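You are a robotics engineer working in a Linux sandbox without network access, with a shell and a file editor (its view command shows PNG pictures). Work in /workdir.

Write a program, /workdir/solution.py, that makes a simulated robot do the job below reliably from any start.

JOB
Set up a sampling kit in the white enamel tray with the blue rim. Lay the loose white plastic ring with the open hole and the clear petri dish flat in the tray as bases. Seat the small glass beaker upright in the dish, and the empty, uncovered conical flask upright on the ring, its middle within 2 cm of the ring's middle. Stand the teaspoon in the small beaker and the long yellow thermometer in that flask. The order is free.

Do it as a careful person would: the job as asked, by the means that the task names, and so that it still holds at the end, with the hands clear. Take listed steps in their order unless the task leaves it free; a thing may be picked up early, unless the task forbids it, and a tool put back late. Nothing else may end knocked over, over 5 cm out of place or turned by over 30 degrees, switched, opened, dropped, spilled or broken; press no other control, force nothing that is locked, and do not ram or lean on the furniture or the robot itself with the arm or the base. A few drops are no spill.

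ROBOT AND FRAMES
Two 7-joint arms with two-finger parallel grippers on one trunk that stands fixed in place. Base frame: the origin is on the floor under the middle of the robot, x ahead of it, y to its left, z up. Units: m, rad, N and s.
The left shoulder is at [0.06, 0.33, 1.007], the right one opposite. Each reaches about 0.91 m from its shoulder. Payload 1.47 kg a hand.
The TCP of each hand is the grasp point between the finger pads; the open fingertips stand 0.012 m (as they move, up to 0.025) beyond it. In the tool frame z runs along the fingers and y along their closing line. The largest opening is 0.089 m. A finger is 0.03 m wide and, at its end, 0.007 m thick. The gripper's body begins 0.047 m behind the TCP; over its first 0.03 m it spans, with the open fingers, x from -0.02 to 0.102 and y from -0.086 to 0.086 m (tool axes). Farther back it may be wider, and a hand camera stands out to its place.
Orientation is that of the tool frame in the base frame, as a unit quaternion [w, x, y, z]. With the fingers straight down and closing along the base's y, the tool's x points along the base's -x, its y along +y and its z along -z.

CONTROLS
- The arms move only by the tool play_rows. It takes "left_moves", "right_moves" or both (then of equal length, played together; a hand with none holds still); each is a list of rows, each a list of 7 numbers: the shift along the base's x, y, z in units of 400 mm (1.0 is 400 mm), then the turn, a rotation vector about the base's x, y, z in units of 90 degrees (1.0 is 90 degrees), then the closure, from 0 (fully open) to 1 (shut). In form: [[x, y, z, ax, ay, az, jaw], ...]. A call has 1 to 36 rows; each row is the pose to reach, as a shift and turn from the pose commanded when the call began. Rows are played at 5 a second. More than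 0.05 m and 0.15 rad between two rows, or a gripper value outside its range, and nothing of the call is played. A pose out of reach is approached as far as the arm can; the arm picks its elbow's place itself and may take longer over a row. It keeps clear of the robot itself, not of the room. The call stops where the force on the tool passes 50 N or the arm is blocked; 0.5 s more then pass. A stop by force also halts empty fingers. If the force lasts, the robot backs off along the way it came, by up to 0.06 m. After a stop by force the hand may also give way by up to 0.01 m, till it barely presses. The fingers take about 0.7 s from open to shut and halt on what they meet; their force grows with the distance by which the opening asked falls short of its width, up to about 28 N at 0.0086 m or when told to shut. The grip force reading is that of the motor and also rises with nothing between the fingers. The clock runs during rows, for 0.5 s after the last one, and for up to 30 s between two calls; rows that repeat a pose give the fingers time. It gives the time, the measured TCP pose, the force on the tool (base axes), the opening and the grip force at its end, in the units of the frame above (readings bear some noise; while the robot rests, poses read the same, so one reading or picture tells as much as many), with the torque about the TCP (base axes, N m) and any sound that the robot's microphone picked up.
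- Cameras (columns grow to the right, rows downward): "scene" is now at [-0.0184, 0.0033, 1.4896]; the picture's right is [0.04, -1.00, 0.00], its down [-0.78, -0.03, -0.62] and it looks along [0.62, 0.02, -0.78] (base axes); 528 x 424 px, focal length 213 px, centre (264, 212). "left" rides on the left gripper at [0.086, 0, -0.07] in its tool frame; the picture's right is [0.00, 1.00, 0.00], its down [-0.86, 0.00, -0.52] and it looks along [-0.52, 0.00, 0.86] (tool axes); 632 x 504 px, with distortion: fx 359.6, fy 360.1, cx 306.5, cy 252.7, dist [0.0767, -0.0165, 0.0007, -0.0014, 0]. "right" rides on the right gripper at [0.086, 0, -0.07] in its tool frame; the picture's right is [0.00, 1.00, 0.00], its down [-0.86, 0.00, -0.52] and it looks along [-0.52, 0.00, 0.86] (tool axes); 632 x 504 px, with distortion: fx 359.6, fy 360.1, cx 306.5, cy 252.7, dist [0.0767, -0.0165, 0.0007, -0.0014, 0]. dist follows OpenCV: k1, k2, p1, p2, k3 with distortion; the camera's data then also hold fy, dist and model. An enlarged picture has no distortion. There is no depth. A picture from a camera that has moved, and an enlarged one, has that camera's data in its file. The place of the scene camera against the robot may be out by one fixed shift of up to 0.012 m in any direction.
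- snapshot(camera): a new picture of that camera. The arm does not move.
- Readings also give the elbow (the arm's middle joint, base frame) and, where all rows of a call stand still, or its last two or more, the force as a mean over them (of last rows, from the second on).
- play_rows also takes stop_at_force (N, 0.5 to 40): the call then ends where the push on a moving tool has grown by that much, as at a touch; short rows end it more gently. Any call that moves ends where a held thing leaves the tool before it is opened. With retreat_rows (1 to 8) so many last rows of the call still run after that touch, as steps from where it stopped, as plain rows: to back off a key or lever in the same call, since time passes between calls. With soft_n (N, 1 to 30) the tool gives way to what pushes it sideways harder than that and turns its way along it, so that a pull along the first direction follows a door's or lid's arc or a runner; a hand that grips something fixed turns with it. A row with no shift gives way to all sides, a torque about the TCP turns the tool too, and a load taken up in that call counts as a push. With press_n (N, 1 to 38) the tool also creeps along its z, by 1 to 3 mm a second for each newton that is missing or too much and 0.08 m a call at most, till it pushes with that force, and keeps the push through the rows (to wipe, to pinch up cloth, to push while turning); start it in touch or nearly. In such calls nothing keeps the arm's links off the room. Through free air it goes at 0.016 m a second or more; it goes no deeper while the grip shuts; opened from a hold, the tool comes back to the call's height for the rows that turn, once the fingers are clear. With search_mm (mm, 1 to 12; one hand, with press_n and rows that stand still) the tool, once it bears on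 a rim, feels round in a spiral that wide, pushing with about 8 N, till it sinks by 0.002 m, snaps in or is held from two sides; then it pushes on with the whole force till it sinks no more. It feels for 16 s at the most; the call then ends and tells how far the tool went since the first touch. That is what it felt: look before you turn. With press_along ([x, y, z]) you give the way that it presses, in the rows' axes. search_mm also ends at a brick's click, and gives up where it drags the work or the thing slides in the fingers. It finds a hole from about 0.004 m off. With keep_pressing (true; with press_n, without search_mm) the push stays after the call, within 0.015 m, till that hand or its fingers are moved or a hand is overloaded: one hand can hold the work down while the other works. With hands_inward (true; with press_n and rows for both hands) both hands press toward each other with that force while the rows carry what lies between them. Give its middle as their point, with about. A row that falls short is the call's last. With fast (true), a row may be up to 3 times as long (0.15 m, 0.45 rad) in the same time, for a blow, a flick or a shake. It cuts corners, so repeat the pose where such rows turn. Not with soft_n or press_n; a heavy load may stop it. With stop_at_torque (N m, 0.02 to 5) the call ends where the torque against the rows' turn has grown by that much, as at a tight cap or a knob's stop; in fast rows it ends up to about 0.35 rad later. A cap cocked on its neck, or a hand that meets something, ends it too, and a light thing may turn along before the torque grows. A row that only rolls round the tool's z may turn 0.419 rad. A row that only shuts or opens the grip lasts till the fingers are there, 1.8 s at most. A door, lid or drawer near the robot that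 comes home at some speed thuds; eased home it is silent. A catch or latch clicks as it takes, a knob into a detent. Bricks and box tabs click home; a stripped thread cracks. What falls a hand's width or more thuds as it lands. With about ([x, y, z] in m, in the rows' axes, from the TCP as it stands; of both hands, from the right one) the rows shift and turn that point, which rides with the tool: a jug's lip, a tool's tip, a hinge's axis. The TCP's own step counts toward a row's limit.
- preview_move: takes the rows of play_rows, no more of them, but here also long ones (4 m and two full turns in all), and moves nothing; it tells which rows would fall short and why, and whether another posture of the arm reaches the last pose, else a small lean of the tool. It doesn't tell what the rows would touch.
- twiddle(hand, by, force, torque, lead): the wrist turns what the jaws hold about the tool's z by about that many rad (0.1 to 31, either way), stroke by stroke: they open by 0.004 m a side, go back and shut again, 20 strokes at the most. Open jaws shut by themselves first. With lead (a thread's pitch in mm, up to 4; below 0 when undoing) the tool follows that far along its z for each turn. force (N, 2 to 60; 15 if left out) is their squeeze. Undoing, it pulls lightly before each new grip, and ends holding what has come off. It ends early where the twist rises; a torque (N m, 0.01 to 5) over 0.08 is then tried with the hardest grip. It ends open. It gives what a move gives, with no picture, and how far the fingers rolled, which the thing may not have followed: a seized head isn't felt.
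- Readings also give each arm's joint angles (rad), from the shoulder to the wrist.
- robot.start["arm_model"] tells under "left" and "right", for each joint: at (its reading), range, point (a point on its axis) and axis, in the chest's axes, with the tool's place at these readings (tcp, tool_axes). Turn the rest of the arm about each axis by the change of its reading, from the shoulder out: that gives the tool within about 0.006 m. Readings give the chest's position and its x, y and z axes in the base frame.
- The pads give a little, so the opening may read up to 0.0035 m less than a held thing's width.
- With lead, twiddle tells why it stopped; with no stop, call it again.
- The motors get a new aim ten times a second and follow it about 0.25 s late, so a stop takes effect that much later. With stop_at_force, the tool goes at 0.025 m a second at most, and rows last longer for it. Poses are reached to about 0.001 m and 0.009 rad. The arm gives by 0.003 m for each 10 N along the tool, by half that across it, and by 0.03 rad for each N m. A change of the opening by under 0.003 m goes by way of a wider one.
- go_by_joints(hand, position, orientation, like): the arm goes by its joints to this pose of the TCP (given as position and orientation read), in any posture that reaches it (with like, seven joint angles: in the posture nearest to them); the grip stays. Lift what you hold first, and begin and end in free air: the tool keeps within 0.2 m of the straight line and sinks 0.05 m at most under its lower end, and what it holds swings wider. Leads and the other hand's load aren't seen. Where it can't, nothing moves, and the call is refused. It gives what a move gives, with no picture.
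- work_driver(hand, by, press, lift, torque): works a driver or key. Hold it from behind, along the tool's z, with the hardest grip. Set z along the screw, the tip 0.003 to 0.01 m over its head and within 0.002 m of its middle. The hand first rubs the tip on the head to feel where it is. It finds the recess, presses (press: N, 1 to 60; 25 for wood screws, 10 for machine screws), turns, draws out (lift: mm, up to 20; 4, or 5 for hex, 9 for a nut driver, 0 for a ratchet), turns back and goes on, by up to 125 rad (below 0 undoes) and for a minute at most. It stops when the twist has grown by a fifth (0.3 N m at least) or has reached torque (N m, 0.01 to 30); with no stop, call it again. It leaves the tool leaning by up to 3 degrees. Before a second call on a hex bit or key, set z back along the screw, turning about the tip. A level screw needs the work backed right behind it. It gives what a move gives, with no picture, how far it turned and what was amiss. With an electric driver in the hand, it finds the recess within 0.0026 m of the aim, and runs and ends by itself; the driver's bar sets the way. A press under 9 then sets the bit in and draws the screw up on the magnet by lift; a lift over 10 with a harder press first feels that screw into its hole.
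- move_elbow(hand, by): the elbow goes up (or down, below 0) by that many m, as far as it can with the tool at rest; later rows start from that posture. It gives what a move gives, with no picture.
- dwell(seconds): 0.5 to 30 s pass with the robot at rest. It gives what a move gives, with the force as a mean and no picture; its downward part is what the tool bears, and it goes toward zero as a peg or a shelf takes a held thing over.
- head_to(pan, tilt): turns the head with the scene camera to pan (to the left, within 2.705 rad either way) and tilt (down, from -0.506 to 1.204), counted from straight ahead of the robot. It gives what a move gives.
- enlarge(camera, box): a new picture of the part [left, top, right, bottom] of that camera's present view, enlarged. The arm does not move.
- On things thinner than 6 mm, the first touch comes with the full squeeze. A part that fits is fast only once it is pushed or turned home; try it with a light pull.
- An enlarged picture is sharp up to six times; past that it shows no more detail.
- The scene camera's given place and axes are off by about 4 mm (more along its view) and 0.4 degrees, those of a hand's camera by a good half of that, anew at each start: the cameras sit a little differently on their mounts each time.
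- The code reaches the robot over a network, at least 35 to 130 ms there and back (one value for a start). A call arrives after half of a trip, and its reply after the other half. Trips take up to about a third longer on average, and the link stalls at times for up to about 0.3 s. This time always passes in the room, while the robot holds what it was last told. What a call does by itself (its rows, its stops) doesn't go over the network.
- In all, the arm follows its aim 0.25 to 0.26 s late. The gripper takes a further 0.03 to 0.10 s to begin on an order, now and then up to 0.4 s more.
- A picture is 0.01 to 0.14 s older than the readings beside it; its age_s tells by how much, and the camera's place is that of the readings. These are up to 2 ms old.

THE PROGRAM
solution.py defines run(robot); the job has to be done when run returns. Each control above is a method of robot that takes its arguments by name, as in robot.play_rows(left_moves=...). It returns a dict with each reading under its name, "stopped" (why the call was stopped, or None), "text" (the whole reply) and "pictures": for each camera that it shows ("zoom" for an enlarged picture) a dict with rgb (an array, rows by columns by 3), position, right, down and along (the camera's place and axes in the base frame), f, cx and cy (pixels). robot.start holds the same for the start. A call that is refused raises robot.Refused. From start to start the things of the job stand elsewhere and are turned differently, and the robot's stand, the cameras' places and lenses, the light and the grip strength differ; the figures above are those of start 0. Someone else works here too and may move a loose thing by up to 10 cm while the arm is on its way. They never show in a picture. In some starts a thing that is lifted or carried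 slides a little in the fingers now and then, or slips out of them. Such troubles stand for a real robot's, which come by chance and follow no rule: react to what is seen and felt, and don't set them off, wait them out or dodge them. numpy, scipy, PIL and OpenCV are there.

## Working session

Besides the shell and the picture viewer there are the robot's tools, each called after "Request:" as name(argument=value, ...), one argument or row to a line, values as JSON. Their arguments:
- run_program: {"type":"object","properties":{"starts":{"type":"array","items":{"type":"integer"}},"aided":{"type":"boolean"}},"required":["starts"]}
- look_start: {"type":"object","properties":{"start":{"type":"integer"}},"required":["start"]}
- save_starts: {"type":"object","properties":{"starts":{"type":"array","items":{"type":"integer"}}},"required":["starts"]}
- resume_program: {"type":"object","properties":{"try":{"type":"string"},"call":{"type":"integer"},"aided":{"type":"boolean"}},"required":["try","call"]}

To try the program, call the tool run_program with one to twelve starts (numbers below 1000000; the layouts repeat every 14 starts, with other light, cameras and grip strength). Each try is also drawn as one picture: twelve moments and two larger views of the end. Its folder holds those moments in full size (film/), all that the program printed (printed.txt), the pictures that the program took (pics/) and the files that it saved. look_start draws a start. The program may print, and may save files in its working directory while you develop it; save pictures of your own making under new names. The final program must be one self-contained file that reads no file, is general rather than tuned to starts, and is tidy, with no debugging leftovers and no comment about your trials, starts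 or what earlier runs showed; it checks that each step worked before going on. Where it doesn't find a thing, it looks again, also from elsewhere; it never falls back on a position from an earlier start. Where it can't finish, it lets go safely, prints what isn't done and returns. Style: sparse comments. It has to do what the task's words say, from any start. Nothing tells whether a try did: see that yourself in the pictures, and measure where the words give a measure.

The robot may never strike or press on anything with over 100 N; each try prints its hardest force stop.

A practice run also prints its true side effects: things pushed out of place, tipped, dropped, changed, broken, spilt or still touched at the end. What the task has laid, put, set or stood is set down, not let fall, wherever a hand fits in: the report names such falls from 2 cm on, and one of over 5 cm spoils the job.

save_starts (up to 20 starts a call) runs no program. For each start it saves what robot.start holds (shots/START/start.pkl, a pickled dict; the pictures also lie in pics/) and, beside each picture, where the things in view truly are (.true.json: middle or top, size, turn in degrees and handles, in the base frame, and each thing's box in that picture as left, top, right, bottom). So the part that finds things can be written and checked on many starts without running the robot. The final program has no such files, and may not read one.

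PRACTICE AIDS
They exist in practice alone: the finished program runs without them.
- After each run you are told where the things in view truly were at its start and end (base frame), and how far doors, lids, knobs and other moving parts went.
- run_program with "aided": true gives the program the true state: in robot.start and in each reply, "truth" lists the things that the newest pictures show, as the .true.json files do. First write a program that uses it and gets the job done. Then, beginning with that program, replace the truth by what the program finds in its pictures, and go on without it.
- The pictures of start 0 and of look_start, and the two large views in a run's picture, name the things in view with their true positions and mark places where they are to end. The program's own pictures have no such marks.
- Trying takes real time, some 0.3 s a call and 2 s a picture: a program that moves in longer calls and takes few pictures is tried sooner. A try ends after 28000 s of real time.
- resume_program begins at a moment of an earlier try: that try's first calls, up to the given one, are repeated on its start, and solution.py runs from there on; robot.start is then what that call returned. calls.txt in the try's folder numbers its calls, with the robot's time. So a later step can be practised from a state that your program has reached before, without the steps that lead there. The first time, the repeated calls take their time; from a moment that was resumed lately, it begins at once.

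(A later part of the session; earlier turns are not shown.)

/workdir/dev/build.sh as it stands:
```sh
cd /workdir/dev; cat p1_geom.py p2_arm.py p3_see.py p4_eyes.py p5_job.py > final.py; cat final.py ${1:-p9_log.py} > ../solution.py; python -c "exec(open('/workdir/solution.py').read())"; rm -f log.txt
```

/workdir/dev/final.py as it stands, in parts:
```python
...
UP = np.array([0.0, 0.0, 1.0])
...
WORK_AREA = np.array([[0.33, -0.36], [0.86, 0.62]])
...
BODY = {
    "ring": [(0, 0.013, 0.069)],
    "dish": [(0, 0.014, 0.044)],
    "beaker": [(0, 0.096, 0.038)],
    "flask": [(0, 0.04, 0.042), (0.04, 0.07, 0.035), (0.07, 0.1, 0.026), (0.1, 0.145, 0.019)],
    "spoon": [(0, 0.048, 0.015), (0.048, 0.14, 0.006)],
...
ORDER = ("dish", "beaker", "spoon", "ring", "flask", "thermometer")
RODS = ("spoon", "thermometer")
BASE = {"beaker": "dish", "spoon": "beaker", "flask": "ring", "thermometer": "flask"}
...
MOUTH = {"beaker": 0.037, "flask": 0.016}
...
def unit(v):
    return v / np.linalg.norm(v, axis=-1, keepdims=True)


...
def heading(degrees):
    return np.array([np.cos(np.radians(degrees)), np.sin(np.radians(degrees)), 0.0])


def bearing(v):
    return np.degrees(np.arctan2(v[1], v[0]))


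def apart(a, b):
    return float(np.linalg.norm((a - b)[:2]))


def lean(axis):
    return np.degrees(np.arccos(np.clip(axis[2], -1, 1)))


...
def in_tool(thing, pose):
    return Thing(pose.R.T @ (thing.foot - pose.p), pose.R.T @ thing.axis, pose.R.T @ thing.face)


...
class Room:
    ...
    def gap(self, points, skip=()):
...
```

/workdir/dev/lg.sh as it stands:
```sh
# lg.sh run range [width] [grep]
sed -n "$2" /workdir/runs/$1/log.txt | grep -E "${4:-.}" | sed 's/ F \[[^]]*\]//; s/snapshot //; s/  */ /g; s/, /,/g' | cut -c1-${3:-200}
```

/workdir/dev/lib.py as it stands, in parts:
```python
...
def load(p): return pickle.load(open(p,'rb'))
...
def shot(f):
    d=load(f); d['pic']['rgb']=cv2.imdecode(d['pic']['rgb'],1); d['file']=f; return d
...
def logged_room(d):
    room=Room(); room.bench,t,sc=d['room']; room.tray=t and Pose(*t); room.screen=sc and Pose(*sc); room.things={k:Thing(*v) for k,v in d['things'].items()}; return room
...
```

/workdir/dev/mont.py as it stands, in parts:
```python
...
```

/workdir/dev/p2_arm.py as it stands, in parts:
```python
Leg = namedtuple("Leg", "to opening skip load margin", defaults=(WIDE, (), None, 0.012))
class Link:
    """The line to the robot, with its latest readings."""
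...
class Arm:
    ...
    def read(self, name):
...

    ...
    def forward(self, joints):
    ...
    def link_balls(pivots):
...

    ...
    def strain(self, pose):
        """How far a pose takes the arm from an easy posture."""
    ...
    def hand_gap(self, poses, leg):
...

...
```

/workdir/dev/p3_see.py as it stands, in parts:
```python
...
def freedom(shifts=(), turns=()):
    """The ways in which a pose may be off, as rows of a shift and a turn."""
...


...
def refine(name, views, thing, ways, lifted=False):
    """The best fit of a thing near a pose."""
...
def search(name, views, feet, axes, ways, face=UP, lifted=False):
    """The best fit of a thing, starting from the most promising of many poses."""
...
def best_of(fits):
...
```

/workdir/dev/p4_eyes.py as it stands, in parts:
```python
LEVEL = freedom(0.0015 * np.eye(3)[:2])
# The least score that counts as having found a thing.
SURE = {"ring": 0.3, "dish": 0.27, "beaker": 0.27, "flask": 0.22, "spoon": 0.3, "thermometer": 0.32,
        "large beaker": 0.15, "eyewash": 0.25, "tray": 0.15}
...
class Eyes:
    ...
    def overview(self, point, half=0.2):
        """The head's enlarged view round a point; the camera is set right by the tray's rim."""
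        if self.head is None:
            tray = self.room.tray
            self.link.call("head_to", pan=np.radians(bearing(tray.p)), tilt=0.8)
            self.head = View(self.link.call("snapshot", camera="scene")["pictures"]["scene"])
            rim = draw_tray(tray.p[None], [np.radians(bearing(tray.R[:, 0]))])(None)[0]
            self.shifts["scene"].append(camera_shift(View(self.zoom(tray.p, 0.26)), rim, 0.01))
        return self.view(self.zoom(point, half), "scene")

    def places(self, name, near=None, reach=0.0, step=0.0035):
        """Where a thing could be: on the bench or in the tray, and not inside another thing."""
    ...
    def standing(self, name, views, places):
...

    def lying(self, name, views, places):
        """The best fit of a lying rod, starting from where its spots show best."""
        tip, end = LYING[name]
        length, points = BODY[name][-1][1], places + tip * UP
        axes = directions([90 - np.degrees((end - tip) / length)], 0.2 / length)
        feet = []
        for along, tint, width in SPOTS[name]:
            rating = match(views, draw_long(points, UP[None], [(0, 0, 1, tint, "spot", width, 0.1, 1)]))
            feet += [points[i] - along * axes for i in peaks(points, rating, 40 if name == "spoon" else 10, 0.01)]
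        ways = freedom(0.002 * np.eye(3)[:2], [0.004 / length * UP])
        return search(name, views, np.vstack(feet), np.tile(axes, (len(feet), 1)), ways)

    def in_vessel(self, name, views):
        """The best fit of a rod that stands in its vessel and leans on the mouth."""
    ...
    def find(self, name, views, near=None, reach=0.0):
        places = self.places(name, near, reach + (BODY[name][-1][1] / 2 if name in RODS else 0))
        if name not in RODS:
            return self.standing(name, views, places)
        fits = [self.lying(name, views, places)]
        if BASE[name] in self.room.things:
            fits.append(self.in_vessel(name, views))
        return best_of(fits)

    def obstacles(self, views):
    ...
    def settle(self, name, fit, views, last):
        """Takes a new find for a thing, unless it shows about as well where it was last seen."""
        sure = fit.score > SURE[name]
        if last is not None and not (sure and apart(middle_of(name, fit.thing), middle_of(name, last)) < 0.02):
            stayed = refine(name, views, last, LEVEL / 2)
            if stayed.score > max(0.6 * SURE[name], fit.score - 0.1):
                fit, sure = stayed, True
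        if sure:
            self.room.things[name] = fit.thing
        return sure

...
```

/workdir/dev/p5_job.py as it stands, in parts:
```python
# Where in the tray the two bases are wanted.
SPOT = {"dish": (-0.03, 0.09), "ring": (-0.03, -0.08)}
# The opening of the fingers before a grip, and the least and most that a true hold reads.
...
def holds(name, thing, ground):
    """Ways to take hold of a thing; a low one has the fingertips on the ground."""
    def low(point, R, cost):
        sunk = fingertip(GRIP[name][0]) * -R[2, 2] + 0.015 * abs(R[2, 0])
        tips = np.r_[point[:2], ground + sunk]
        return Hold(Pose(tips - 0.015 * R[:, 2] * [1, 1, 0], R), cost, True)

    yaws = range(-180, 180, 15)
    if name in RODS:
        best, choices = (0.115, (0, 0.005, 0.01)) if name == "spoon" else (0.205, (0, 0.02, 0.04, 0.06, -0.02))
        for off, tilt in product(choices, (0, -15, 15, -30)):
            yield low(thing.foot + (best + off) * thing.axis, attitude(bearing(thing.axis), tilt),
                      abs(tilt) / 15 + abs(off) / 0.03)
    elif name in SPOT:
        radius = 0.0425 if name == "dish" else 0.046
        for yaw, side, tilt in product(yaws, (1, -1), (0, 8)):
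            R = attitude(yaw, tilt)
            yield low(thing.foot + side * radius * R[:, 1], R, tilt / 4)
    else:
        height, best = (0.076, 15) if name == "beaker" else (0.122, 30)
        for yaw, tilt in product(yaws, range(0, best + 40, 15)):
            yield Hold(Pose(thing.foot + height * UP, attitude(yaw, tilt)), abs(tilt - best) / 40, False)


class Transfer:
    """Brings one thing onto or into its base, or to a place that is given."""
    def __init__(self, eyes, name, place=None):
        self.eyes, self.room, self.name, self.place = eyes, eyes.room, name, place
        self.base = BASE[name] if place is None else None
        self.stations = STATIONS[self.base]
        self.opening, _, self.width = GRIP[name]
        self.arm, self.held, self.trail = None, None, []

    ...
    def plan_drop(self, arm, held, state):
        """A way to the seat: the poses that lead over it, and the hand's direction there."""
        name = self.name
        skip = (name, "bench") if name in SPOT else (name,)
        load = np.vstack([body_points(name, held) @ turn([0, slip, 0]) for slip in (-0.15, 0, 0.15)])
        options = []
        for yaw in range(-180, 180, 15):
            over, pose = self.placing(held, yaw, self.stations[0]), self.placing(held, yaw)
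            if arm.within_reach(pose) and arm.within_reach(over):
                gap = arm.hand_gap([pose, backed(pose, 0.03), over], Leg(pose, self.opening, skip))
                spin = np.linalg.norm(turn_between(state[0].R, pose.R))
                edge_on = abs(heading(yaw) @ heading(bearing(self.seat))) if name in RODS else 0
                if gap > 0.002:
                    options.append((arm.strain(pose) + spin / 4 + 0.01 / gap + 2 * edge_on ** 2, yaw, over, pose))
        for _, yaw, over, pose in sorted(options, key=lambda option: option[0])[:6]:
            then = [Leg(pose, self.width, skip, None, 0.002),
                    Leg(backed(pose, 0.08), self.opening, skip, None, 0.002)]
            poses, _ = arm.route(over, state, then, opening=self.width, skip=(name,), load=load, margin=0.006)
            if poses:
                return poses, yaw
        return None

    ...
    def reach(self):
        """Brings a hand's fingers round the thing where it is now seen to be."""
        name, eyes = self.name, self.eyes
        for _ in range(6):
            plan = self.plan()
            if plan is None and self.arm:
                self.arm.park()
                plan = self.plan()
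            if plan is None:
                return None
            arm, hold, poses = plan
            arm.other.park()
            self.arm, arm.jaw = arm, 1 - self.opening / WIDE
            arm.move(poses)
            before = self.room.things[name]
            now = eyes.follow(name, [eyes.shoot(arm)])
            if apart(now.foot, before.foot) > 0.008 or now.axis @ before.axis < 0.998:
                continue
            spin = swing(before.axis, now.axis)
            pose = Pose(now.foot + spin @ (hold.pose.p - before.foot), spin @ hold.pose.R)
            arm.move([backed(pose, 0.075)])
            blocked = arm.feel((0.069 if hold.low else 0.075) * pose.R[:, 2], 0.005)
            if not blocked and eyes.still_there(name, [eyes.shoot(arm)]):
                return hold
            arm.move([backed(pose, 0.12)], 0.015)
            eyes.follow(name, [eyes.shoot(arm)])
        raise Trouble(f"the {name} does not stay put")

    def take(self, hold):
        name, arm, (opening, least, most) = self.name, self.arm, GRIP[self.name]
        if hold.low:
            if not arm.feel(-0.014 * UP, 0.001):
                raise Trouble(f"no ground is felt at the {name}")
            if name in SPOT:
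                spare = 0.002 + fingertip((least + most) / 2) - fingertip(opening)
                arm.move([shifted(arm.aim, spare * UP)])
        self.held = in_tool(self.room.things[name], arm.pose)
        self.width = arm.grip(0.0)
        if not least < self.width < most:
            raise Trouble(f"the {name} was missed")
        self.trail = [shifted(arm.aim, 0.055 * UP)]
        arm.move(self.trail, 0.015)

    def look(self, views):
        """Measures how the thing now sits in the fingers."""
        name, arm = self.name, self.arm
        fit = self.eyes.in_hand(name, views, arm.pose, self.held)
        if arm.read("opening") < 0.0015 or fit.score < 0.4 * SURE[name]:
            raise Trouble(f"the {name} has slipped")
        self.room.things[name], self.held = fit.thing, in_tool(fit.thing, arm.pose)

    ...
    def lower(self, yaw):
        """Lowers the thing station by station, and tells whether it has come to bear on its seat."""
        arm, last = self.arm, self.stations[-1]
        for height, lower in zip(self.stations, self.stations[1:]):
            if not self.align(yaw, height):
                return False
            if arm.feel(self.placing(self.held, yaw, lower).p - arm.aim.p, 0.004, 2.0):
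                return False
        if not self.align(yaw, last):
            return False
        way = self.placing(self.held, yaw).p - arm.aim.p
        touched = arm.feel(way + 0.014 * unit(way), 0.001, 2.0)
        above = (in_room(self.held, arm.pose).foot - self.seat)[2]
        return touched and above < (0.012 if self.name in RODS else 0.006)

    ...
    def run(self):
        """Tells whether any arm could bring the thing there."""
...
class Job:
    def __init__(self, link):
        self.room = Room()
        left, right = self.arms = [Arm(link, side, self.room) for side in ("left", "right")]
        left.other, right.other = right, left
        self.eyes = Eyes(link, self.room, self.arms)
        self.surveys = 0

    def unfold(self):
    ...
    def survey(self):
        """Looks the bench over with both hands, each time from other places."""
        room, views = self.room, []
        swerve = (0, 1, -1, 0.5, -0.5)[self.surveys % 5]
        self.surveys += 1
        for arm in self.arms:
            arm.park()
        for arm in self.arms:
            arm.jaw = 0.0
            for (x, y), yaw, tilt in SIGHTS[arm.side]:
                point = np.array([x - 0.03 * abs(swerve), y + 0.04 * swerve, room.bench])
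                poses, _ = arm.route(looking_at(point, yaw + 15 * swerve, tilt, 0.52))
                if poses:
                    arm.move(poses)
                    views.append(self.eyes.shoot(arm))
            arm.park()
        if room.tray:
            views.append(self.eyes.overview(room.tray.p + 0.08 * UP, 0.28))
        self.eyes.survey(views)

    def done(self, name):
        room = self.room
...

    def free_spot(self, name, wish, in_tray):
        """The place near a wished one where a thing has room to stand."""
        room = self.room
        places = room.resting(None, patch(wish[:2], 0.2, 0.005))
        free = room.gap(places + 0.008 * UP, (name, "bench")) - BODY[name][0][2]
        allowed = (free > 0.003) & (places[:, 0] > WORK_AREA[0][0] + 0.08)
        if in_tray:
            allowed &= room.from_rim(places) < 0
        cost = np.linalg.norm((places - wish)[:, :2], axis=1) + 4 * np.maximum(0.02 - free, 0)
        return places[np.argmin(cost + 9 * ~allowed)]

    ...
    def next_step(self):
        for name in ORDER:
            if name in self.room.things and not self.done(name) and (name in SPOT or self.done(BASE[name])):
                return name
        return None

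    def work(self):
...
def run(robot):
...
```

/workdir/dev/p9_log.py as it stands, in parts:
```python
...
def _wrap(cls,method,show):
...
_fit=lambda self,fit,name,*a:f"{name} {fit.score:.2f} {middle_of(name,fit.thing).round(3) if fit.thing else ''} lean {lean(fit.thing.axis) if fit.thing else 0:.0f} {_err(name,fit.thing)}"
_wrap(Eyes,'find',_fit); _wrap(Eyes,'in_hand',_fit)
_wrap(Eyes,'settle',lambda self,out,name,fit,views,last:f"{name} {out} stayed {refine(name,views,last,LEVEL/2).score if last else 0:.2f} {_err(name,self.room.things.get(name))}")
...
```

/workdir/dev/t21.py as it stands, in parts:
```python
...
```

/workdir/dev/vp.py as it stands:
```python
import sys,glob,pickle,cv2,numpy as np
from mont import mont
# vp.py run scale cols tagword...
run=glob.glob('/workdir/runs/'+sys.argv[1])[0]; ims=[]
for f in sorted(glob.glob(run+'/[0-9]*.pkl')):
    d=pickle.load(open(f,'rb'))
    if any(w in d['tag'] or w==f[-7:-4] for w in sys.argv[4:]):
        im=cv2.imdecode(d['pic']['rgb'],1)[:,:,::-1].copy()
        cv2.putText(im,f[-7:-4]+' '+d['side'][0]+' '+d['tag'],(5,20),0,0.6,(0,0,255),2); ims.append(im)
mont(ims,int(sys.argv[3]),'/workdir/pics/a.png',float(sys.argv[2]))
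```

```bash
cd /workdir/dev; python - <<'EOF'
import re
def sub(path, old, new):
    s=open(path).read(); assert s.count(old)==1,(path,old,s.count(old)); open(path,'w').write(s.replace(old,new))
E='p4_eyes.py'; J='p5_job.py'
sub(E,'"spoon": 0.3, "thermometer": 0.32','"spoon": 0.38, "thermometer": 0.32')
sub(E,'''        ways = freedom(0.002 * np.eye(3)[:2], [0.004 / length * UP])
        return search(name, views, np.vstack(feet), np.tile(axes, (len(feet), 1)), ways)
''','''        feet, axes = np.vstack(feet), np.tile(axes, (len(feet), 1))
        ends = np.stack([feet, feet + length * axes])[..., :2]
        inside = ((ends > WORK_AREA[0]) & (ends < WORK_AREA[1])).all(axis=(0, 2))
        ways = freedom(0.002 * np.eye(3)[:2], [0.004 / length * UP])
        return search(name, views, feet[inside], axes[inside], ways)
''')
sub(E,'''        places = self.places(name, near, reach + (BODY[name][-1][1] / 2 if name in RODS else 0))
        if name not in RODS:
            return self.standing(name, views, places)
        fits = [self.lying(name, views, places)]
        if BASE[name] in self.room.things:
            fits.append(self.in_vessel(name, views))
        return best_of(fits)
''','''        if name in RODS:
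            return self.lying(name, views, self.places(name, near, reach + BODY[name][-1][1] / 2))
        return self.standing(name, views, self.places(name, near, reach))
''')
sub(E,'''            stayed = refine(name, views, last, LEVEL / 2)
            if stayed.score > max(0.6 * SURE[name], fit.score - 0.1):
                fit, sure = stayed, True
''','''            if name in RODS and lean(last.axis) < 60 and BASE[name] in self.room.things:
                stayed, allowance = self.in_vessel(name, views), 0.28
            else:
                stayed, allowance = refine(name, views, last, LEVEL / 2), 0.1
            if stayed.score > max(0.4 * SURE[name], fit.score - allowance):
                fit, sure = stayed, True
''')
sub(J,'SPOT = {"dish": (-0.03, 0.09), "ring": (-0.03, -0.08)}','SPOT = {"dish": (-0.035, 0.11), "ring": (-0.035, -0.08)}')
sub(J,'(0.205, (0, 0.02, 0.04, 0.06, -0.02))','(0.205, (0, 0.02, 0.04, 0.06, -0.02, -0.035))')
sub(J,'''                edge_on = abs(heading(yaw) @ heading(bearing(self.seat))) if name in RODS else 0
                if gap > 0.002:
                    options.append((arm.strain(pose) + spin / 4 + 0.01 / gap + 2 * edge_on ** 2, yaw, over, pose))
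''','''                in_the_way = (heading(yaw) @ heading(bearing(self.seat))) ** 2 * (2 if name in RODS else 1)
                if gap > 0.002:
                    options.append((arm.strain(pose) + spin / 4 + 0.01 / gap + in_the_way, yaw, over, pose))
''')
sub(J,'self.arm, self.held, self.trail = None, None, []','self.arm, self.grasped, self.held, self.trail = None, None, None, []')
sub(J,'self.held = in_tool(self.room.things[name], arm.pose)\n        self.width','self.grasped = self.held = in_tool(self.room.things[name], arm.pose)\n        self.width')
sub(J,'arm.pose, self.held)\n        if arm.read','arm.pose, self.grasped, self.held)\n        if arm.read')
sub(J,'way + 0.014 * unit(way)','way + 0.03 * unit(way)')
sub(J,'''        self.surveys = 0
''','''        self.surveys, self.spots, self.tries = 0, {}, dict.fromkeys(ORDER, 0)
''')
sub(J,'''            views.append(self.eyes.overview(room.tray.p + 0.08 * UP, 0.28))
''','''            views.append(self.eyes.overview(room.tray.p + 0.08 * UP, 0.28))
            views += [self.eyes.overview(room.things[name].foot + 0.08 * UP, 0.125)
                      for name in MOUTH if self.done(name)]
''')
sub(J,'''        tray = self.room.tray
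        place = self.free_spot(name, tray.p + tray.R @ np.r_[SPOT[name], 0], True) if name in SPOT else None
        if Transfer(self.eyes, name, place).run():
            return
''','''        tray = self.room.tray
        self.tries[name] += 1
        if name in SPOT:
            self.spots[name] = self.free_spot(name, tray.p + tray.R @ np.r_[SPOT[name], 0], True)
        if Transfer(self.eyes, name, self.spots.get(name)).run():
            return
''')
sub(J,'''        for name in ORDER:
            if name in self.room.things and not self.done(name) and (name in SPOT or self.done(BASE[name])):
                return name
        return None
''','''        """The first thing that can be placed now; one that keeps failing waits for the others."""
        ready = [name for name in ORDER if name in self.room.things and not self.set_right(name)
                 and (name in SPOT or self.set_right(BASE[name]))]
        return min(ready, key=lambda name: self.tries[name] // 3, default=None)
''')
sub(J,'''    def free_spot(''','''    def set_right(self, name):
        """Whether a thing is done; a bare base that lies far off its spot gets another try."""
        if not self.done(name):
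            return False
        if name not in SPOT or self.tries[name] > 3 or any(self.done(top) for top in MOUTH if BASE[top] == name):
            return True
        return name in self.spots and apart(self.room.things[name].foot, self.spots[name]) < 0.03

    def free_spot(''')
sub(J,'for _ in range(6):\n            try:','for _ in range(8):\n            try:')
L='p9_log.py'
sub(L,"_wrap(Eyes,'find',_fit);","_wrap(Eyes,'find',_fit); _wrap(Eyes,'in_vessel',_fit);")
EOF
sh build.sh
```

```text
(no output)
```

Request:
run_program(
  starts=[0,2,3,1],
  aided=true,
)

```text
start 0: the program ran to its end; ended at 398 s after 185 calls; force stops 0; side effects: none; picture: runs/011_start0/film.png
truly, at the start (base frame, m): bath ring middle [0.44, -0.015, 0.856], turned -180.0 degrees; enamel tray top [0.501, 0.26, 0.853], turned -180.0 degrees; petri dish middle [0.575, -0.007, 0.857], turned -166.0 degrees; small beaker middle [0.444, -0.201, 0.898], turned 83.0 degrees; conical flask middle [0.688, -0.168, 0.922], turned -115.0 degrees; teaspoon middle [0.448, 0.14, 0.861], turned -180.0 degrees; lab thermometer middle [0.59, 0.265, 0.859], turned -90.0 degrees
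truly, at the end (base frame, m): bath ring middle [0.471, 0.181, 0.86], turned 180.0 degrees; enamel tray top [0.501, 0.26, 0.853], turned -180.0 degrees; petri dish middle [0.466, 0.37, 0.861], turned -168.0 degrees; small beaker middle [0.468, 0.372, 0.906], turned 84.0 degrees; conical flask middle [0.471, 0.184, 0.939], turned 155.0 degrees; teaspoon middle [0.48, 0.361, 0.927], turned 110.0 degrees; lab thermometer middle [0.473, 0.173, 1.02], turned -75.0 degrees; paper cover middle [0.405, -0.604, 1.013], turned -177.0 degrees; paper cover middle [0.524, -0.525, 1.009], turned -157.0 degrees; paper cover middle [0.521, -0.655, 1.009], turned -155.0 degrees; large wort flask middle [0.405, -0.604, 0.938], turned -177.0 degrees; large water flask middle [0.524, -0.525, 0.938], turned -157.0 degrees; paper cover middle [0.627, -0.525, 0.98], turned -177.0 degrees; paper cover middle [0.522, -0.77, 1.01], turned -177.0 degrees; large water flask middle [0.521, -0.655, 0.938], turned -155.0 degrees; small water flask middle [0.627, -0.525, 0.921], turned -177.0 degrees
truly, parts that move: eyewash dust cap turns from 0 (shut) to 110 (open) degrees: -0 at the start, -0 to -0 on the way, -0 at the end; eyewash lever turns from 0 (shut) to 16 (open) degrees: 0 at the start, 0 to 0 on the way, 0 at the end; tools drawer slides from 0 (shut) to 360 (open) mm: 0 at the start, 0 to 0 on the way, 0 at the end; first bench drawer slides from 0 (shut) to 360 (open) mm: 68 at the start, 68 to 68 on the way, 68 at the end; right tap knob turns from 0 (shut) to 120 (open) degrees: 0 at the start, 0 to 0 on the way, 0 at the end
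calls 185 cpu 156

start 2: the program ran to its end; ended at 388 s after 178 calls; force stops 0; side effects: none; picture: runs/011_start2/film.png
truly, at the start (base frame, m): bath ring middle [0.44, -0.071, 0.856], turned 180.0 degrees; enamel tray top [0.501, 0.204, 0.853], turned 180.0 degrees; petri dish middle [0.583, -0.062, 0.857], turned -82.0 degrees; small beaker middle [0.535, -0.244, 0.898], turned 97.0 degrees; conical flask middle [0.653, -0.221, 0.922], turned 107.0 degrees; teaspoon middle [0.448, 0.084, 0.861], turned 180.0 degrees; lab thermometer middle [0.59, 0.209, 0.859], turned -90.0 degrees
truly, at the end (base frame, m): bath ring middle [0.47, 0.125, 0.86], turned -165.0 degrees; enamel tray top [0.501, 0.204, 0.853], turned 180.0 degrees; petri dish middle [0.466, 0.315, 0.861], turned -81.0 degrees; small beaker middle [0.467, 0.315, 0.906], turned 96.0 degrees; conical flask middle [0.471, 0.127, 0.939], turned -147.0 degrees; lab thermometer middle [0.472, 0.116, 1.02], turned -80.0 degrees; paper cover middle [0.404, -0.604, 1.013], turned -177.0 degrees; paper cover middle [0.524, -0.525, 1.009], turned -157.0 degrees; paper cover middle [0.521, -0.655, 1.009], turned -156.0 degrees; large wort flask middle [0.404, -0.604, 0.938], turned -177.0 degrees; large water flask middle [0.524, -0.525, 0.938], turned -157.0 degrees; paper cover middle [0.627, -0.525, 0.98], turned -177.0 degrees; paper cover middle [0.522, -0.77, 1.01], turned -177.0 degrees; large water flask middle [0.521, -0.655, 0.938], turned -156.0 degrees; small water flask middle [0.627, -0.525, 0.921], turned -177.0 degrees; large wort flask middle [0.522, -0.77, 0.938], turned -177.0 degrees
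truly, parts that move: eyewash dust cap turns from 0 (shut) to 110 (open) degrees: -0 at the start, -0 to -0 on the way, -0 at the end; eyewash lever turns from 0 (shut) to 16 (open) degrees: 0 at the start, 0 to 0 on the way, 0 at the end; tools drawer slides from 0 (shut) to 360 (open) mm: 0 at the start, 0 to 0 on the way, 0 at the end; first bench drawer slides from 0 (shut) to 360 (open) mm: 68 at the start, 68 to 68 on the way, 68 at the end; right tap knob turns from 0 (shut) to 120 (open) degrees: 0 at the start, 0 to 0 on the way, 0 at the end
calls 178 cpu 159

start 3: the program ran to its end; ended at 869 s after 343 calls; force stops 0; side effects: none; picture: runs/011_start3/film.png
truly, at the start (base frame, m): bath ring middle [0.56, -0.168, 0.856], turned 85.0 degrees; enamel tray top [0.551, 0.3, 0.853], turned 180.0 degrees; petri dish middle [0.642, 0.025, 0.857], turned -67.0 degrees; small beaker middle [0.417, -0.256, 0.898], turned -104.0 degrees; conical flask middle [0.745, -0.205, 0.922], turned 108.0 degrees; teaspoon middle [0.498, 0.18, 0.861], turned 180.0 degrees; lab thermometer middle [0.64, 0.305, 0.859], turned -90.0 degrees; enamel tray middle [0.551, 0.3, 0.868], turned 180.0 degrees
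truly, at the end (base frame, m): bath ring middle [0.52, 0.276, 0.86], turned 54.0 degrees; petri dish middle [0.52, 0.411, 0.861], turned -65.0 degrees; small beaker middle [0.522, 0.412, 0.908], turned -20.0 degrees; conical flask middle [0.521, 0.279, 0.939], turned -143.0 degrees; teaspoon middle [0.498, 0.181, 0.861], turned 180.0 degrees; lab thermometer middle [0.525, 0.269, 1.02], turned -67.0 degrees; paper cover middle [0.454, -0.604, 1.013], turned -177.0 degrees; paper cover middle [0.574, -0.525, 1.009], turned -157.0 degrees; paper cover middle [0.571, -0.655, 1.009], turned -156.0 degrees; large wort flask middle [0.454, -0.604, 0.938], turned -177.0 degrees; large water flask middle [0.574, -0.525, 0.938], turned -157.0 degrees; paper cover middle [0.572, -0.77, 1.01], turned -177.0 degrees; large water flask middle [0.571, -0.655, 0.938], turned -156.0 degrees; small water flask middle [0.677, -0.525, 0.921], turned -177.0 degrees; enamel tray middle [0.551, 0.301, 0.868], turned 180.0 degrees
truly, parts that move: eyewash dust cap turns from 0 (shut) to 110 (open) degrees: -0 at the start, -0 to -0 on the way, -0 at the end; eyewash lever turns from 0 (shut) to 16 (open) degrees: 0 at the start, 0 to 0 on the way, 0 at the end; tools drawer slides from 0 (shut) to 360 (open) mm: 0 at the start, 0 to 0 on the way, 0 at the end; first bench drawer slides from 0 (shut) to 360 (open) mm: 68 at the start, 68 to 68 on the way, 68 at the end; gooseneck tap knob turns from 0 (shut) to 120 (open) degrees: 0 at the start, 0 to 0 on the way, 0 at the end; right tap knob turns from 0 (shut) to 120 (open) degrees: 0 at the start, 0 to 0 on the way, 0 at the end
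Looking again: a thing slipped out of the left hand
Looking again: the beaker does not go onto its seat
Looking again: there is no way on with the beaker
Looking again: no arm can bring the spoon to its place
Looking again: no arm can bring the spoon to its place
Looking again: no arm can bring the spoon to its place
Looking again: no arm can bring the spoon to its place
Looking again: no arm can bring the spoon to its place
Not done: spoon
calls 343 cpu 487

start 1: the program ran to its end; ended at 104 s after 37 calls; force stops 0; side effects: none; picture: runs/011_start1/film.png
truly, at the start (base frame, m): bath ring middle [0.429, -0.065, 0.856], turned 177.0 degrees; enamel tray top [0.551, 0.315, 0.853], turned 180.0 degrees; petri dish middle [0.584, -0.184, 0.857], turned 76.0 degrees; small beaker middle [0.414, -0.233, 0.898], turned 179.0 degrees; conical flask middle [0.705, -0.233, 0.922], turned -164.0 degrees; teaspoon middle [0.498, 0.195, 0.861], turned 180.0 degrees; lab thermometer middle [0.64, 0.32, 0.859], turned -90.0 degrees
truly, at the end (base frame, m): bath ring middle [0.429, -0.065, 0.856], turned 177.0 degrees; enamel tray top [0.551, 0.315, 0.853], turned 180.0 degrees; petri dish middle [0.515, 0.425, 0.861], turned 17.0 degrees; small beaker middle [0.414, -0.233, 0.898], turned 179.0 degrees; conical flask middle [0.705, -0.233, 0.922], turned -164.0 degrees; teaspoon middle [0.498, 0.195, 0.861], turned 180.0 degrees; lab thermometer middle [0.64, 0.32, 0.859], turned -90.0 degrees; enamel tray middle [0.551, 0.315, 0.868], turned 180.0 degrees; paper cover middle [0.454, -0.604, 1.013], turned -177.0 degrees; paper cover middle [0.574, -0.525, 1.009], turned -157.0 degrees; tools drawer middle [0.537, 0.635, 0.716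], slid to 0.0 (shut 0.0, open 0.36); paper cover middle [0.571, -0.655, 1.009], turned -156.0 degrees; large wort flask middle [0.454, -0.604, 0.938], turned -177.0 degrees; large water flask middle [0.574, -0.525, 0.938], turned -157.0 degrees; sponge middle [0.71, 0.78, 0.866]; paper cover middle [0.572, -0.77, 1.01], turned -177.0 degrees
truly, parts that move: eyewash dust cap turns from 0 (shut) to 110 (open) degrees: -0 at the start, -0 to -0 on the way, -0 at the end; eyewash lever turns from 0 (shut) to 16 (open) degrees: 0 at the start, 0 to 0 on the way, 0 at the end; tools drawer slides from 0 (shut) to 360 (open) mm: 0 at the start, 0 to 0 on the way, 0 at the end
Looking again: no clear way back for the left arm
Looking again: no clear way back for the left arm
Looking again: no clear way back for the left arm
Looking again: no clear way back for the left arm
Looking again: no clear way back for the left arm
Looking again: no clear way back for the left arm
Looking again: no clear way back for the left arm
Looking again: no clear way back for the left arm
Not done: beaker, spoon, ring, flask, thermometer
calls 37 cpu 45
```

```bash
cd /workdir/dev; sh lg.sh 011_start1 '20,70p' 170; echo; sh lg.sh 011_start3 '1,400p' 150 'TROUBLE|plan|lower|in_hand|find (dish|beaker)|settle (dish|beaker)' | head -90
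```

```text
 settle beaker True stayed 0.00 err [0,0,1] 0.0s
 find spoon 0.58 [0.497 0.195 0.862] lean 92 err [-1,0,1] 2.2s
 settle spoon True stayed 0.00 err [-1,0,1] 0.0s
 find thermometer 0.49 [0.639 0.32 0.86 ] lean 90 err [-1,0,1] 1.8s
 settle thermometer True stayed 0.00 err [-1,0,1] 0.0s
 plan dish left yaw 0 tilt 8 n 1 1.0s
13 67.1 l 22 [0.5656,-0.1429,0.9677] open 0.0255 
14 67.1 left ready dish | 
 find dish 0.70 [ 0.584 -0.184 0.858] lean 0 err [0,0,1] 0.6s
 settle dish True stayed 0.70 err [0,0,1] 0.1s
15 68.9 l 1 [0.5697,-0.1427,0.9536] open 0.0255 
16 72.3 l 14 sf [0.582,-0.1407,0.8845] open 0.0255 
17 72.3 left at dish | 
 still_there dish True stayed 0.66 err [0,0,1] 0.2s
18 74.7 l 15 sf [0.581,-0.141,0.881] open 0.0255 STOP row 8 (left hand): touch 
19 75.5 l 1 [0.581,-0.141,0.8829] open 0.0255 
20 77.0 l 3 [0.581,-0.141,0.8828] open 0.0056 ['dish [0.584,-0.181,0.857] y76 t0 z0.85']
21 78.6 l 5 [0.5815,-0.1415,0.9399] open 0.0056 ['dish [0.584,-0.181,0.914] y76 t0 z0.907']
22 84.9 l 27 [0.5492,0.4499,0.9425] open 0.0056 ['dish [0.516,0.427,0.917] y17 t1 z0.909']
23 84.9 left align dish 0.055 | 
24 86.6 head_to r 0 [0.3698,-0.4991,1.2159] open 0.0889 
25 86.6 scene align dish 0.055 | 
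26 86.6 enlarge scene align dish 0.055 | 
27 86.6 enlarge scene align dish 0.055 | 
 in_hand dish 0.74 [0.516 0.428 0.918] lean 0 err [0,1,1] 1.7s
28 89.5 l 1 [0.5467,0.4483,0.9417] open 0.0056 ['dish [0.514,0.426,0.916] y17 t1 z0.909']
29 92.1 l 10 sf [0.5481,0.4482,0.9053] open 0.0056 ['dish [0.515,0.426,0.879] y17 t0 z0.872']
30 92.1 left align dish 0.018 | 
31 92.1 enlarge scene align dish 0.018 | 
 in_hand dish 0.72 [0.515 0.426 0.88 ] lean 1 err [0,0,0] 1.8s
32 94.8 l 1 [0.548,0.4484,0.9054] open 0.0056 
33 99.8 l 36 sf [0.5478,0.4474,0.8868] open 0.0056 STOP row 22 (left hand): touch ['dish [0.515,0.425,0.861] y17 t1 z0.854']
 lower dish True yaw -60 above -0.0006 4.0s
34 101.2 l 3 [0.5478,0.4473,0.8868] open 0.026 
35 103.9 l 11 [0.5397,0.4588,0.9755] open 0.026 
36 103.9 left put dish | 
37 103.9 enlarge scene put dish | 
 find dish 0.58 [0.514 0.425 0.862] lean 0 err [-1,0,1] 1.3s
 settle dish True stayed 0.56 err [-1,0,1] 0.1s
TROUBLE no clear way back for the left arm
TROUBLE no clear way back for the left arm
TROUBLE no clear way back for the left arm
TROUBLE no clear way back for the left arm
TROUBLE no clear way back for the left arm
TROUBLE no clear way back for the left arm
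TROUBLE no clear way back for the left arm
TROUBLE no clear way back for the left arm

 find dish 0.64 [0.643 0.025 0.857] lean 0 err [1,0,0] 4.0s
 settle dish True stayed 0.00 err [1,0,0] 0.0s
 find beaker 0.50 [ 0.419 -0.257 0.898] lean 0 err [2,-1,0] 3.4s
 settle beaker True stayed 0.00 err [2,-1,0] 0.0s
 plan dish left yaw -30 tilt 0 n 1 1.9s
 find dish 0.81 [0.642 0.024 0.857] lean 0 err [0,-1,0] 0.5s
 settle dish True stayed 0.81 err [0,-1,0] 0.1s
 in_hand dish 0.50 [0.516 0.408 0.915] lean 1 err [0,0,1] 1.6s
 in_hand dish 0.54 [0.518 0.409 0.88 ] lean 1 err [1,-1,2] 1.5s
 lower dish True yaw -30 above 0.0032 3.7s
 find dish 0.39 [0.518 0.411 0.861] lean 0 err [2,0,0] 1.2s
 settle dish True stayed 0.50 err [2,0,0] 0.1s
 plan beaker left yaw -75 tilt 15 n 1 2.0s
 find beaker 0.71 [ 0.418 -0.256 0.898] lean 0 err [1,0,0] 0.5s
 settle beaker True stayed 0.71 err [1,0,0] 0.1s
TROUBLE a thing slipped out of the left hand
 find dish 0.35 [0.521 0.412 0.861] lean 0 err [5,1,0] 7.3s
 settle dish True stayed 0.34 err [5,1,0] 0.1s
 find beaker 0.43 [ 0.416 -0.258 0.898] lean 0 err [1,1,0] 5.3s
 settle beaker True stayed 0.43 err [1,1,0] 0.3s
 plan beaker left yaw -75 tilt 15 n 1 1.5s
 find beaker 0.71 [ 0.416 -0.258 0.898] lean 0 err [1,1,0] 0.6s
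 settle beaker True stayed 0.71 err [1,1,0] 0.1s
 in_hand beaker 0.45 [0.522 0.41 0.964] lean 1 err [-1,-3,4] 1.6s
 find dish 0.31 [0.518 0.411 0.861] lean 0 err [2,0,0] 0.9s
 settle dish True stayed 0.31 err [2,0,0] 0.1s
 in_hand beaker 0.44 [0.519 0.412 0.962] lean 0 err [0,-2,3] 2.5s
 find dish 0.30 [0.518 0.411 0.861] lean 0 err [2,0,0] 1.1s
 settle dish True stayed 0.30 err [2,0,0] 0.1s
 in_hand beaker 0.50 [0.516 0.409 0.926] lean 1 err [-2,-3,4] 2.2s
 find dish 0.28 [0.52 0.411 0.861] lean 0 err [4,0,0] 1.1s
 settle dish True stayed 0.28 err [4,0,0] 0.1s
 in_hand beaker 0.49 [0.52 0.41 0.925] lean 2 err [-1,-2,3] 1.9s
 find dish 0.29 [0.52 0.411 0.861] lean 0 err [4,0,0] 0.8s
 settle dish True stayed 0.29 err [4,0,0] 0.1s
 lower beaker False yaw -45 above 0.0116 13.2s
 in_hand beaker 0.43 [0.521 0.41 0.962] lean 0 err [-1,-3,4] 1.6s
 find dish 0.32 [0.518 0.411 0.861] lean 0 err [1,0,0] 0.7s
 settle dish True stayed 0.31 err [1,0,0] 0.1s
 in_hand beaker 0.44 [0.518 0.411 0.961] lean 1 err [-1,-3,4] 1.8s
 find dish 0.31 [0.518 0.411 0.861] lean 0 err [1,0,0] 1.1s
 settle dish True stayed 0.31 err [1,0,0] 0.1s
 in_hand beaker 0.48 [0.517 0.411 0.924] lean 1 err [-1,-3,4] 1.9s
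 find dish 0.29 [0.52 0.411 0.861] lean 0 err [3,0,0] 0.9s
 settle dish True stayed 0.29 err [3,0,0] 0.1s
 in_hand beaker 0.50 [0.52 0.411 0.924] lean 1 err [-2,-3,4] 1.9s
 find dish 0.29 [0.521 0.411 0.861] lean 0 err [4,0,0] 1.1s
 settle dish True stayed 0.29 err [4,0,0] 0.1s
 lower beaker False yaw -45 above 0.0129 11.9s
 in_hand beaker 0.45 [0.521 0.41 0.96 ] lean 1 err [-1,-3,3] 1.8s
 find dish 0.31 [0.519 0.411 0.861] lean 0 err [2,0,0] 1.0s
 settle dish True stayed 0.31 err [2,0,0] 0.1s
 in_hand beaker 0.45 [0.519 0.41 0.961] lean 0 err [-1,-2,3] 1.7s
 find dish 0.32 [0.519 0.411 0.861] lean 0 err [2,0,0] 1.0s
 settle dish True stayed 0.32 err [2,0,0] 0.1s
 in_hand beaker 0.50 [0.518 0.411 0.924] lean 0 err [-1,-2,3] 1.9s
 find dish 0.28 [0.52 0.411 0.861] lean 0 err [3,0,0] 1.0s
 settle dish True stayed 0.28 err [3,0,0] 0.1s
 lower beaker False yaw -45 above 0.0116 9.1s
 in_hand beaker 0.44 [0.521 0.411 0.962] lean 0 err [-1,-3,5] 1.8s
 find dish 0.32 [0.518 0.411 0.861] lean 0 err [1,0,0] 1.1s
 settle dish True stayed 0.32 err [1,0,0] 0.1s
 in_hand beaker 0.44 [0.519 0.411 0.96 ] lean 0 err [0,-3,4] 2.0s
 find dish 0.34 [0.518 0.411 0.861] lean 0 err [1,0,0] 0.9s
 settle dish True stayed 0.34 err [1,0,0] 0.1s
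 in_hand beaker 0.48 [0.518 0.412 0.924] lean 1 err [-1,-2,4] 1.8s
 find dish 0.30 [0.52 0.411 0.861] lean 0 err [3,0,0] 1.0s
 settle dish True stayed 0.30 err [3,0,0] 0.1s
 in_hand beaker 0.49 [0.52 0.412 0.924] lean 1 err [-1,-2,4] 1.7s
 find dish 0.30 [0.521 0.411 0.861] lean 0 err [4,0,0] 0.8s
 settle dish True stayed 0.30 err [4,0,0] 0.1s
 lower beaker False yaw -45 above 0.0128 12.1s
TROUBLE the beaker does not go onto its seat
 find dish 0.37 [0.521 0.412 0.861] lean 0 err [4,1,0] 6.8s
 settle dish True stayed 0.37 err [4,1,0] 0.2s
 find beaker 0.44 [ 0.423 -0.257 0.898] lean 0 err [1,-1,0] 5.3s
 settle beaker True stayed 0.36 err [1,-1,0] 0.2s
 plan beaker left yaw -75 tilt 15 n 1 1.4s
 find beaker 0.73 [ 0.424 -0.255 0.898] lean 0 err [2,1,0] 0.5s
 settle beaker True stayed 0.73 err [2,1,0] 0.1s
 in_hand beaker 0.25 [0.525 0.408 0.948] lean 13 err [-9,18,3] 1.4s
 find dish 0.34 [0.522 0.413 0.861] lean 0 err [5,1,0] 0.9s
 settle dish True stayed 0.34 err [5,1,0] 0.1s
 in_hand beaker 0.14 [0.518 0.418 0.973] lean 12 err [-12,21,20] 1.5s
 find dish 0.24 [0.521 0.412 0.861] lean 0 err [4,0,0] 0.9s
 settle dish True stayed 0.24 err [4,0,0] 0.2s
 in_hand beaker 0.20 [0.52 0.414 0.961] lean 1 err [-15,25,15] 1.7s
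 find dish 0.32 [0.522 0.413 0.861] lean 0 err [5,1,0] 0.7s
 settle dish True stayed 0.32 err [5,1,0] 0.1s
 lower beaker False yaw -45 above 0.0314 8.0s
```

View /workdir/runs/011_start0/film.png

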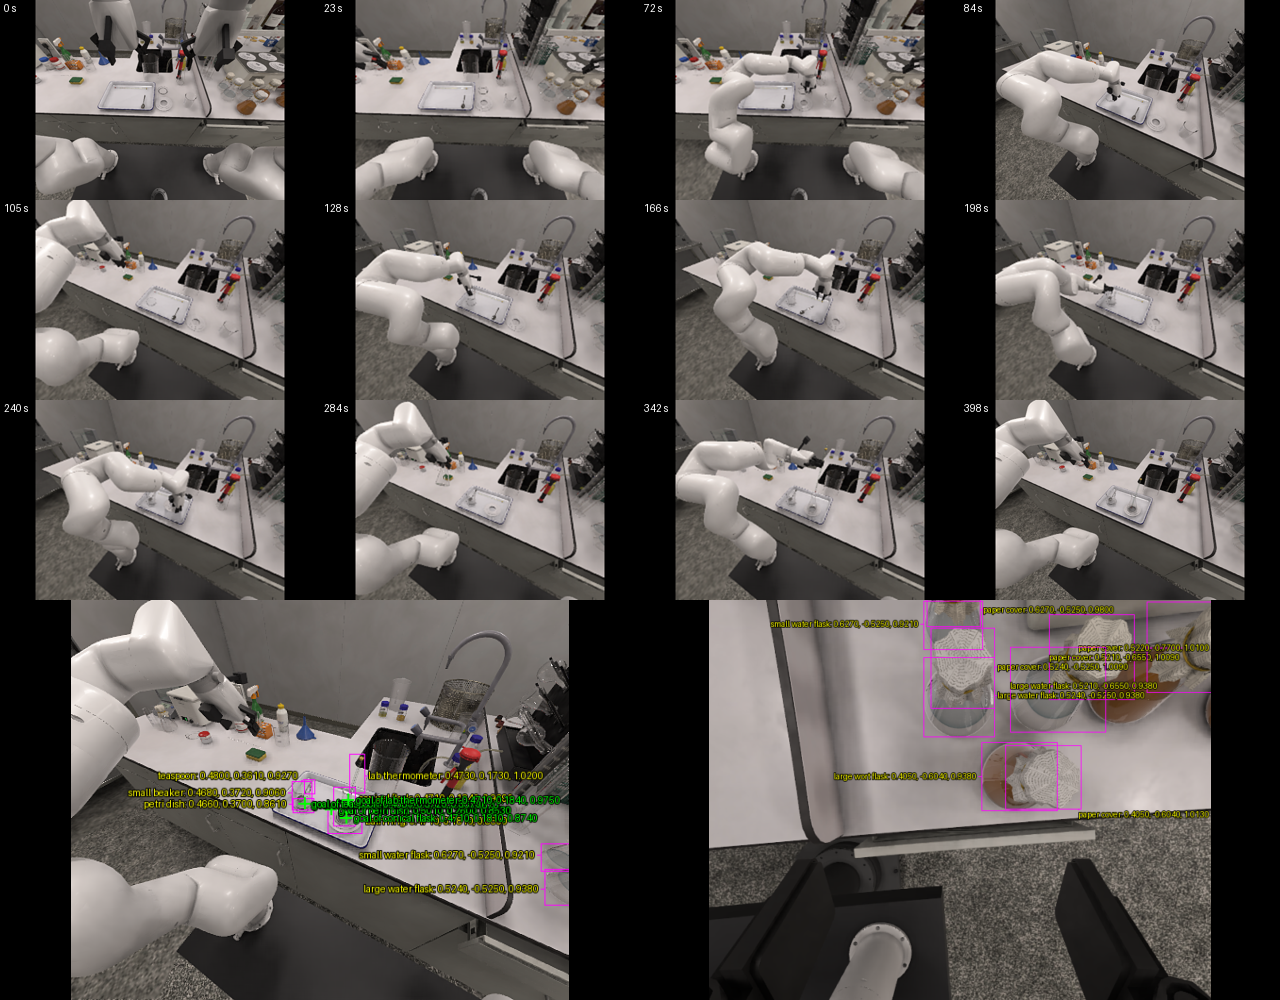

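```bash
cd /workdir/dev; cat >> lib.py <<'EOF'
exec(open('/workdir/dev/p5_job.py').read())
def setup(f):
    d=shot('/workdir/runs/'+f+'.pkl'); room=logged_room(d)
    class R: start=load('/workdir/shots/0/start.pkl')
    job=Job(Link(R)); job.room.__dict__.update(room.__dict__); job.arms[0].link.reading.update(d['read'])
    for a in job.arms: a.aim=a.pose
    return job,d
EOF
cat > t23.py <<'EOF'
exec(open('lib.py').read())
job,d=setup('011_start1/037'); arm=job.arms[0]
print(arm.joints,arm.limits.T,arm.posture)
pose,piv,_=arm.forward(arm.joints); print(piv[3],arm.shoulder)
c,r=arm.link_balls(piv); print(job.room.gap(c)-r); print(arm.hand_gap([arm.pose],Leg(None,0.026)))
print({k:v.foot for k,v in job.room.things.items()})
EOF
python t23.py; sh lg.sh 011_start3 '1,600p' 170 'TROUBLE|lower|sf|align beaker|beaker \[' | sed -n '12,36p'
```

```text
[-1.593  0.216  1.353  1.965 -0.077  1.082 -1.264] [[-3.0543 -2.0246 -3.0543 -0.0524 -3.0543 -1.6581 -3.0543]
 [ 3.0543  2.0595  3.0543  3.1591  3.0543  3.1067  3.0543]] [-0.2652 -0.6629 -0.2171  2.0269  0.0241  1.3577 -0.3779]
[0.1096 0.4051 1.2907] [0.06   0.3301 1.0069]
[0.03  0.025 0.035 0.05  0.055 0.05  0.065]
0.060345758071156115
{'ring': array([ 0.4283, -0.0641,  0.8512]), 'dish': array([0.5144, 0.4252, 0.8546]), 'flask': array([ 0.7031, -0.2301,  0.8512]), 'beaker': array([ 0.414 , -0.2333,  0.8512]), 'spoon': array([0.4273, 0.1937, 0.864 ]), 'thermometer': array([0.6404, 0.47  , 0.8602]), 'eyewash': array([ 0.8024, -0.1535,  0.8512]), 'large beaker': array([0.7932, 0.1602, 0.8512]), 'eyewash lever': array([ 0.7783, -0.1163,  0.8512])}
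67 197.1 left align beaker 0.055 | 
68 197.1 enlarge scene align beaker 0.055 | 
69 200.8 l 1 [0.5174,0.4122,0.9899] open 0.074 ['beaker [0.519,0.414,0.959] y-71 t3 z0.908']
70 200.8 left align beaker 0.055 | 
71 200.8 enlarge scene align beaker 0.055 | 
72 205.4 l 1 [0.5158,0.4104,0.9905] open 0.074 ['beaker [0.518,0.412,0.959] y-71 t3 z0.909']
73 208.0 l 10 sf [0.5153,0.4094,0.9531] open 0.074 ['beaker [0.517,0.411,0.922] y-71 t3 z0.872']
74 208.0 left align beaker 0.018 | 
75 208.0 enlarge scene align beaker 0.018 | 
76 212.4 l 1 [0.5197,0.4107,0.9532] open 0.074 ['beaker [0.521,0.412,0.922] y-71 t2 z0.872']
77 212.4 left align beaker 0.018 | 
78 212.4 enlarge scene align beaker 0.018 | 
79 216.6 l 2 [0.5188,0.4112,0.9517] open 0.074 ['beaker [0.521,0.413,0.921] y-71 t4 z0.87']
80 218.8 l 36 sf [0.5201,0.4118,0.9454] open 0.074 STOP row 8 (left hand): touch ['beaker [0.523,0.414,0.914] y-71 t4 z0.863']
 lower beaker False yaw -45 above 0.0116 13.2s
81 221.4 l 10 [0.5181,0.4118,0.9991] open 0.074 ['beaker [0.521,0.414,0.968] y-71 t4 z0.917']
82 222.4 l 1 [0.5192,0.4113,0.9894] open 0.074 ['beaker [0.522,0.413,0.958] y-71 t4 z0.907']
83 222.4 left align beaker 0.055 | 
84 222.4 enlarge scene align beaker 0.055 | 
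85 226.0 l 1 [0.516,0.4119,0.9883] open 0.074 ['beaker [0.519,0.414,0.957] y-71 t4 z0.906']
86 226.0 left align beaker 0.055 | 
87 226.0 enlarge scene align beaker 0.055 | 
89 232.5 l 10 sf [0.5161,0.4111,0.9509] open 0.074 ['beaker [0.518,0.413,0.92] y-71 t3 z0.869']
90 232.5 left align beaker 0.018 | 
91 232.5 enlarge scene align beaker 0.018 | 
```

```bash
cd /workdir/dev; cat t19.py; cat p4_true.py | head -30; python t21.py beaker 011_start3/074 011_start3/075 011_start3/077 011_start3/078 011_start3/071; cp ../pics/a.png ../pics/b.png; python vp.py 011_start3 1 2 077 078
```

```text
exec(open('lib.py').read())
for name in sys.argv[2:]:
  own=None; nominal={}; rows=[]
  for f,t in index(sys.argv[1]):
    if t==f'at {name}': nominal=None
    if not t.startswith('align '+name): continue
    d=shot(f)
    if d['side']!='scene': own=view_of(d); nominal=nominal or Thing(*d['held']); continue
    if d['pic']['f']<400 or abs(d['pic']['cx']-264)<1e-9: continue
    v=view_of(d); room=logged_room(d); eyes=Eyes(None,room,[]); pose=pose_of(d['read'],d['arm'])
    fit=eyes.in_hand(name,[v] if name=='spoon' else [own,v],pose,nominal,nominal); h=in_tool(fit.thing,pose)
    print(f[14:-4],t[6:],'%.2f'%fit.score,mm(err(name,fit.thing,d['truth'])),'nominal',mm(err(name,in_room(nominal,pose),d['truth'])),'dfoot',mm((h.foot-nominal.foot)*1000),flush=True)


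NAMES={'ring':'bath ring','dish':'petri dish','beaker':'small beaker','flask':'conical flask','spoon':'teaspoon','thermometer':'lab thermometer','large beaker':'large beaker'}
def true_thing(name,t):
    c=np.array(t.get('centre') or t['top'],float)
    if name in ('spoon','thermometer'):
        a=-heading(t['yaw']) if name=='spoon' else heading(t['yaw'])
        if t['foot_top_z'][1]-t['foot_top_z'][0]>0.09: a=UP
        L=BODY[name][-1][1]
        return Thing(c-a*L/2,a)
    return Thing(np.r_[c[:2],t['foot_top_z'][0]],UP)

class Eyes:
    def __init__(self, link, room):
        self.link, self.room = link, room
    def shoot(self, arm, tag):
        TAG[0]=tag
        pic=self.link.call("snapshot", camera=arm.side)["pictures"][arm.side]
        return View(pic)
    def survey(self, views):
        room=self.room; T=TRUTH
        if room.tray is None:
            room.bench=0.85
            t=T['enamel tray']; room.tray=Pose(np.r_[(t.get('centre') or t['top'])[:2],0.85],np.eye(3))
            room.screen,_=find_screen(views,room.tray)
            e=np.r_[T['eyewash dust cap']['centre'][:2],0.85]
            room.things['eyewash']=Thing(e,UP); room.things['eyewash lever']=Thing(np.r_[T['eyewash lever']['centre'][:2],0.85],UP)
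            room.things['large beaker']=Thing(room.tray.p+[0.249,-0.152,0],UP)
        for n,k in NAMES.items():
            if k in T: room.things[n]=true_thing(n,T[k])
011_start3/074 align beaker 0.018 0.38 ['0.59/0.30', '0.26/0.30', '0.31/1.00', '0.74/0.88']
011_start3/075 align beaker 0.018 0.50 ['0.65/0.45', '0.17/0.45', '0.47/0.80', '0.86/1.00']
011_start3/077 align beaker 0.018 0.38 ['0.83/0.25', '0.53/0.33', '0.34/1.00', '0.61/0.81']
011_start3/078 align beaker 0.018 0.52 ['0.52/0.50', '0.29/0.47', '0.67/0.85', '0.87/1.00']
011_start3/071 align beaker 0.055 0.45 ['0.48/0.50', '0.21/0.47', '0.66/0.85', '0.65/1.00']
```

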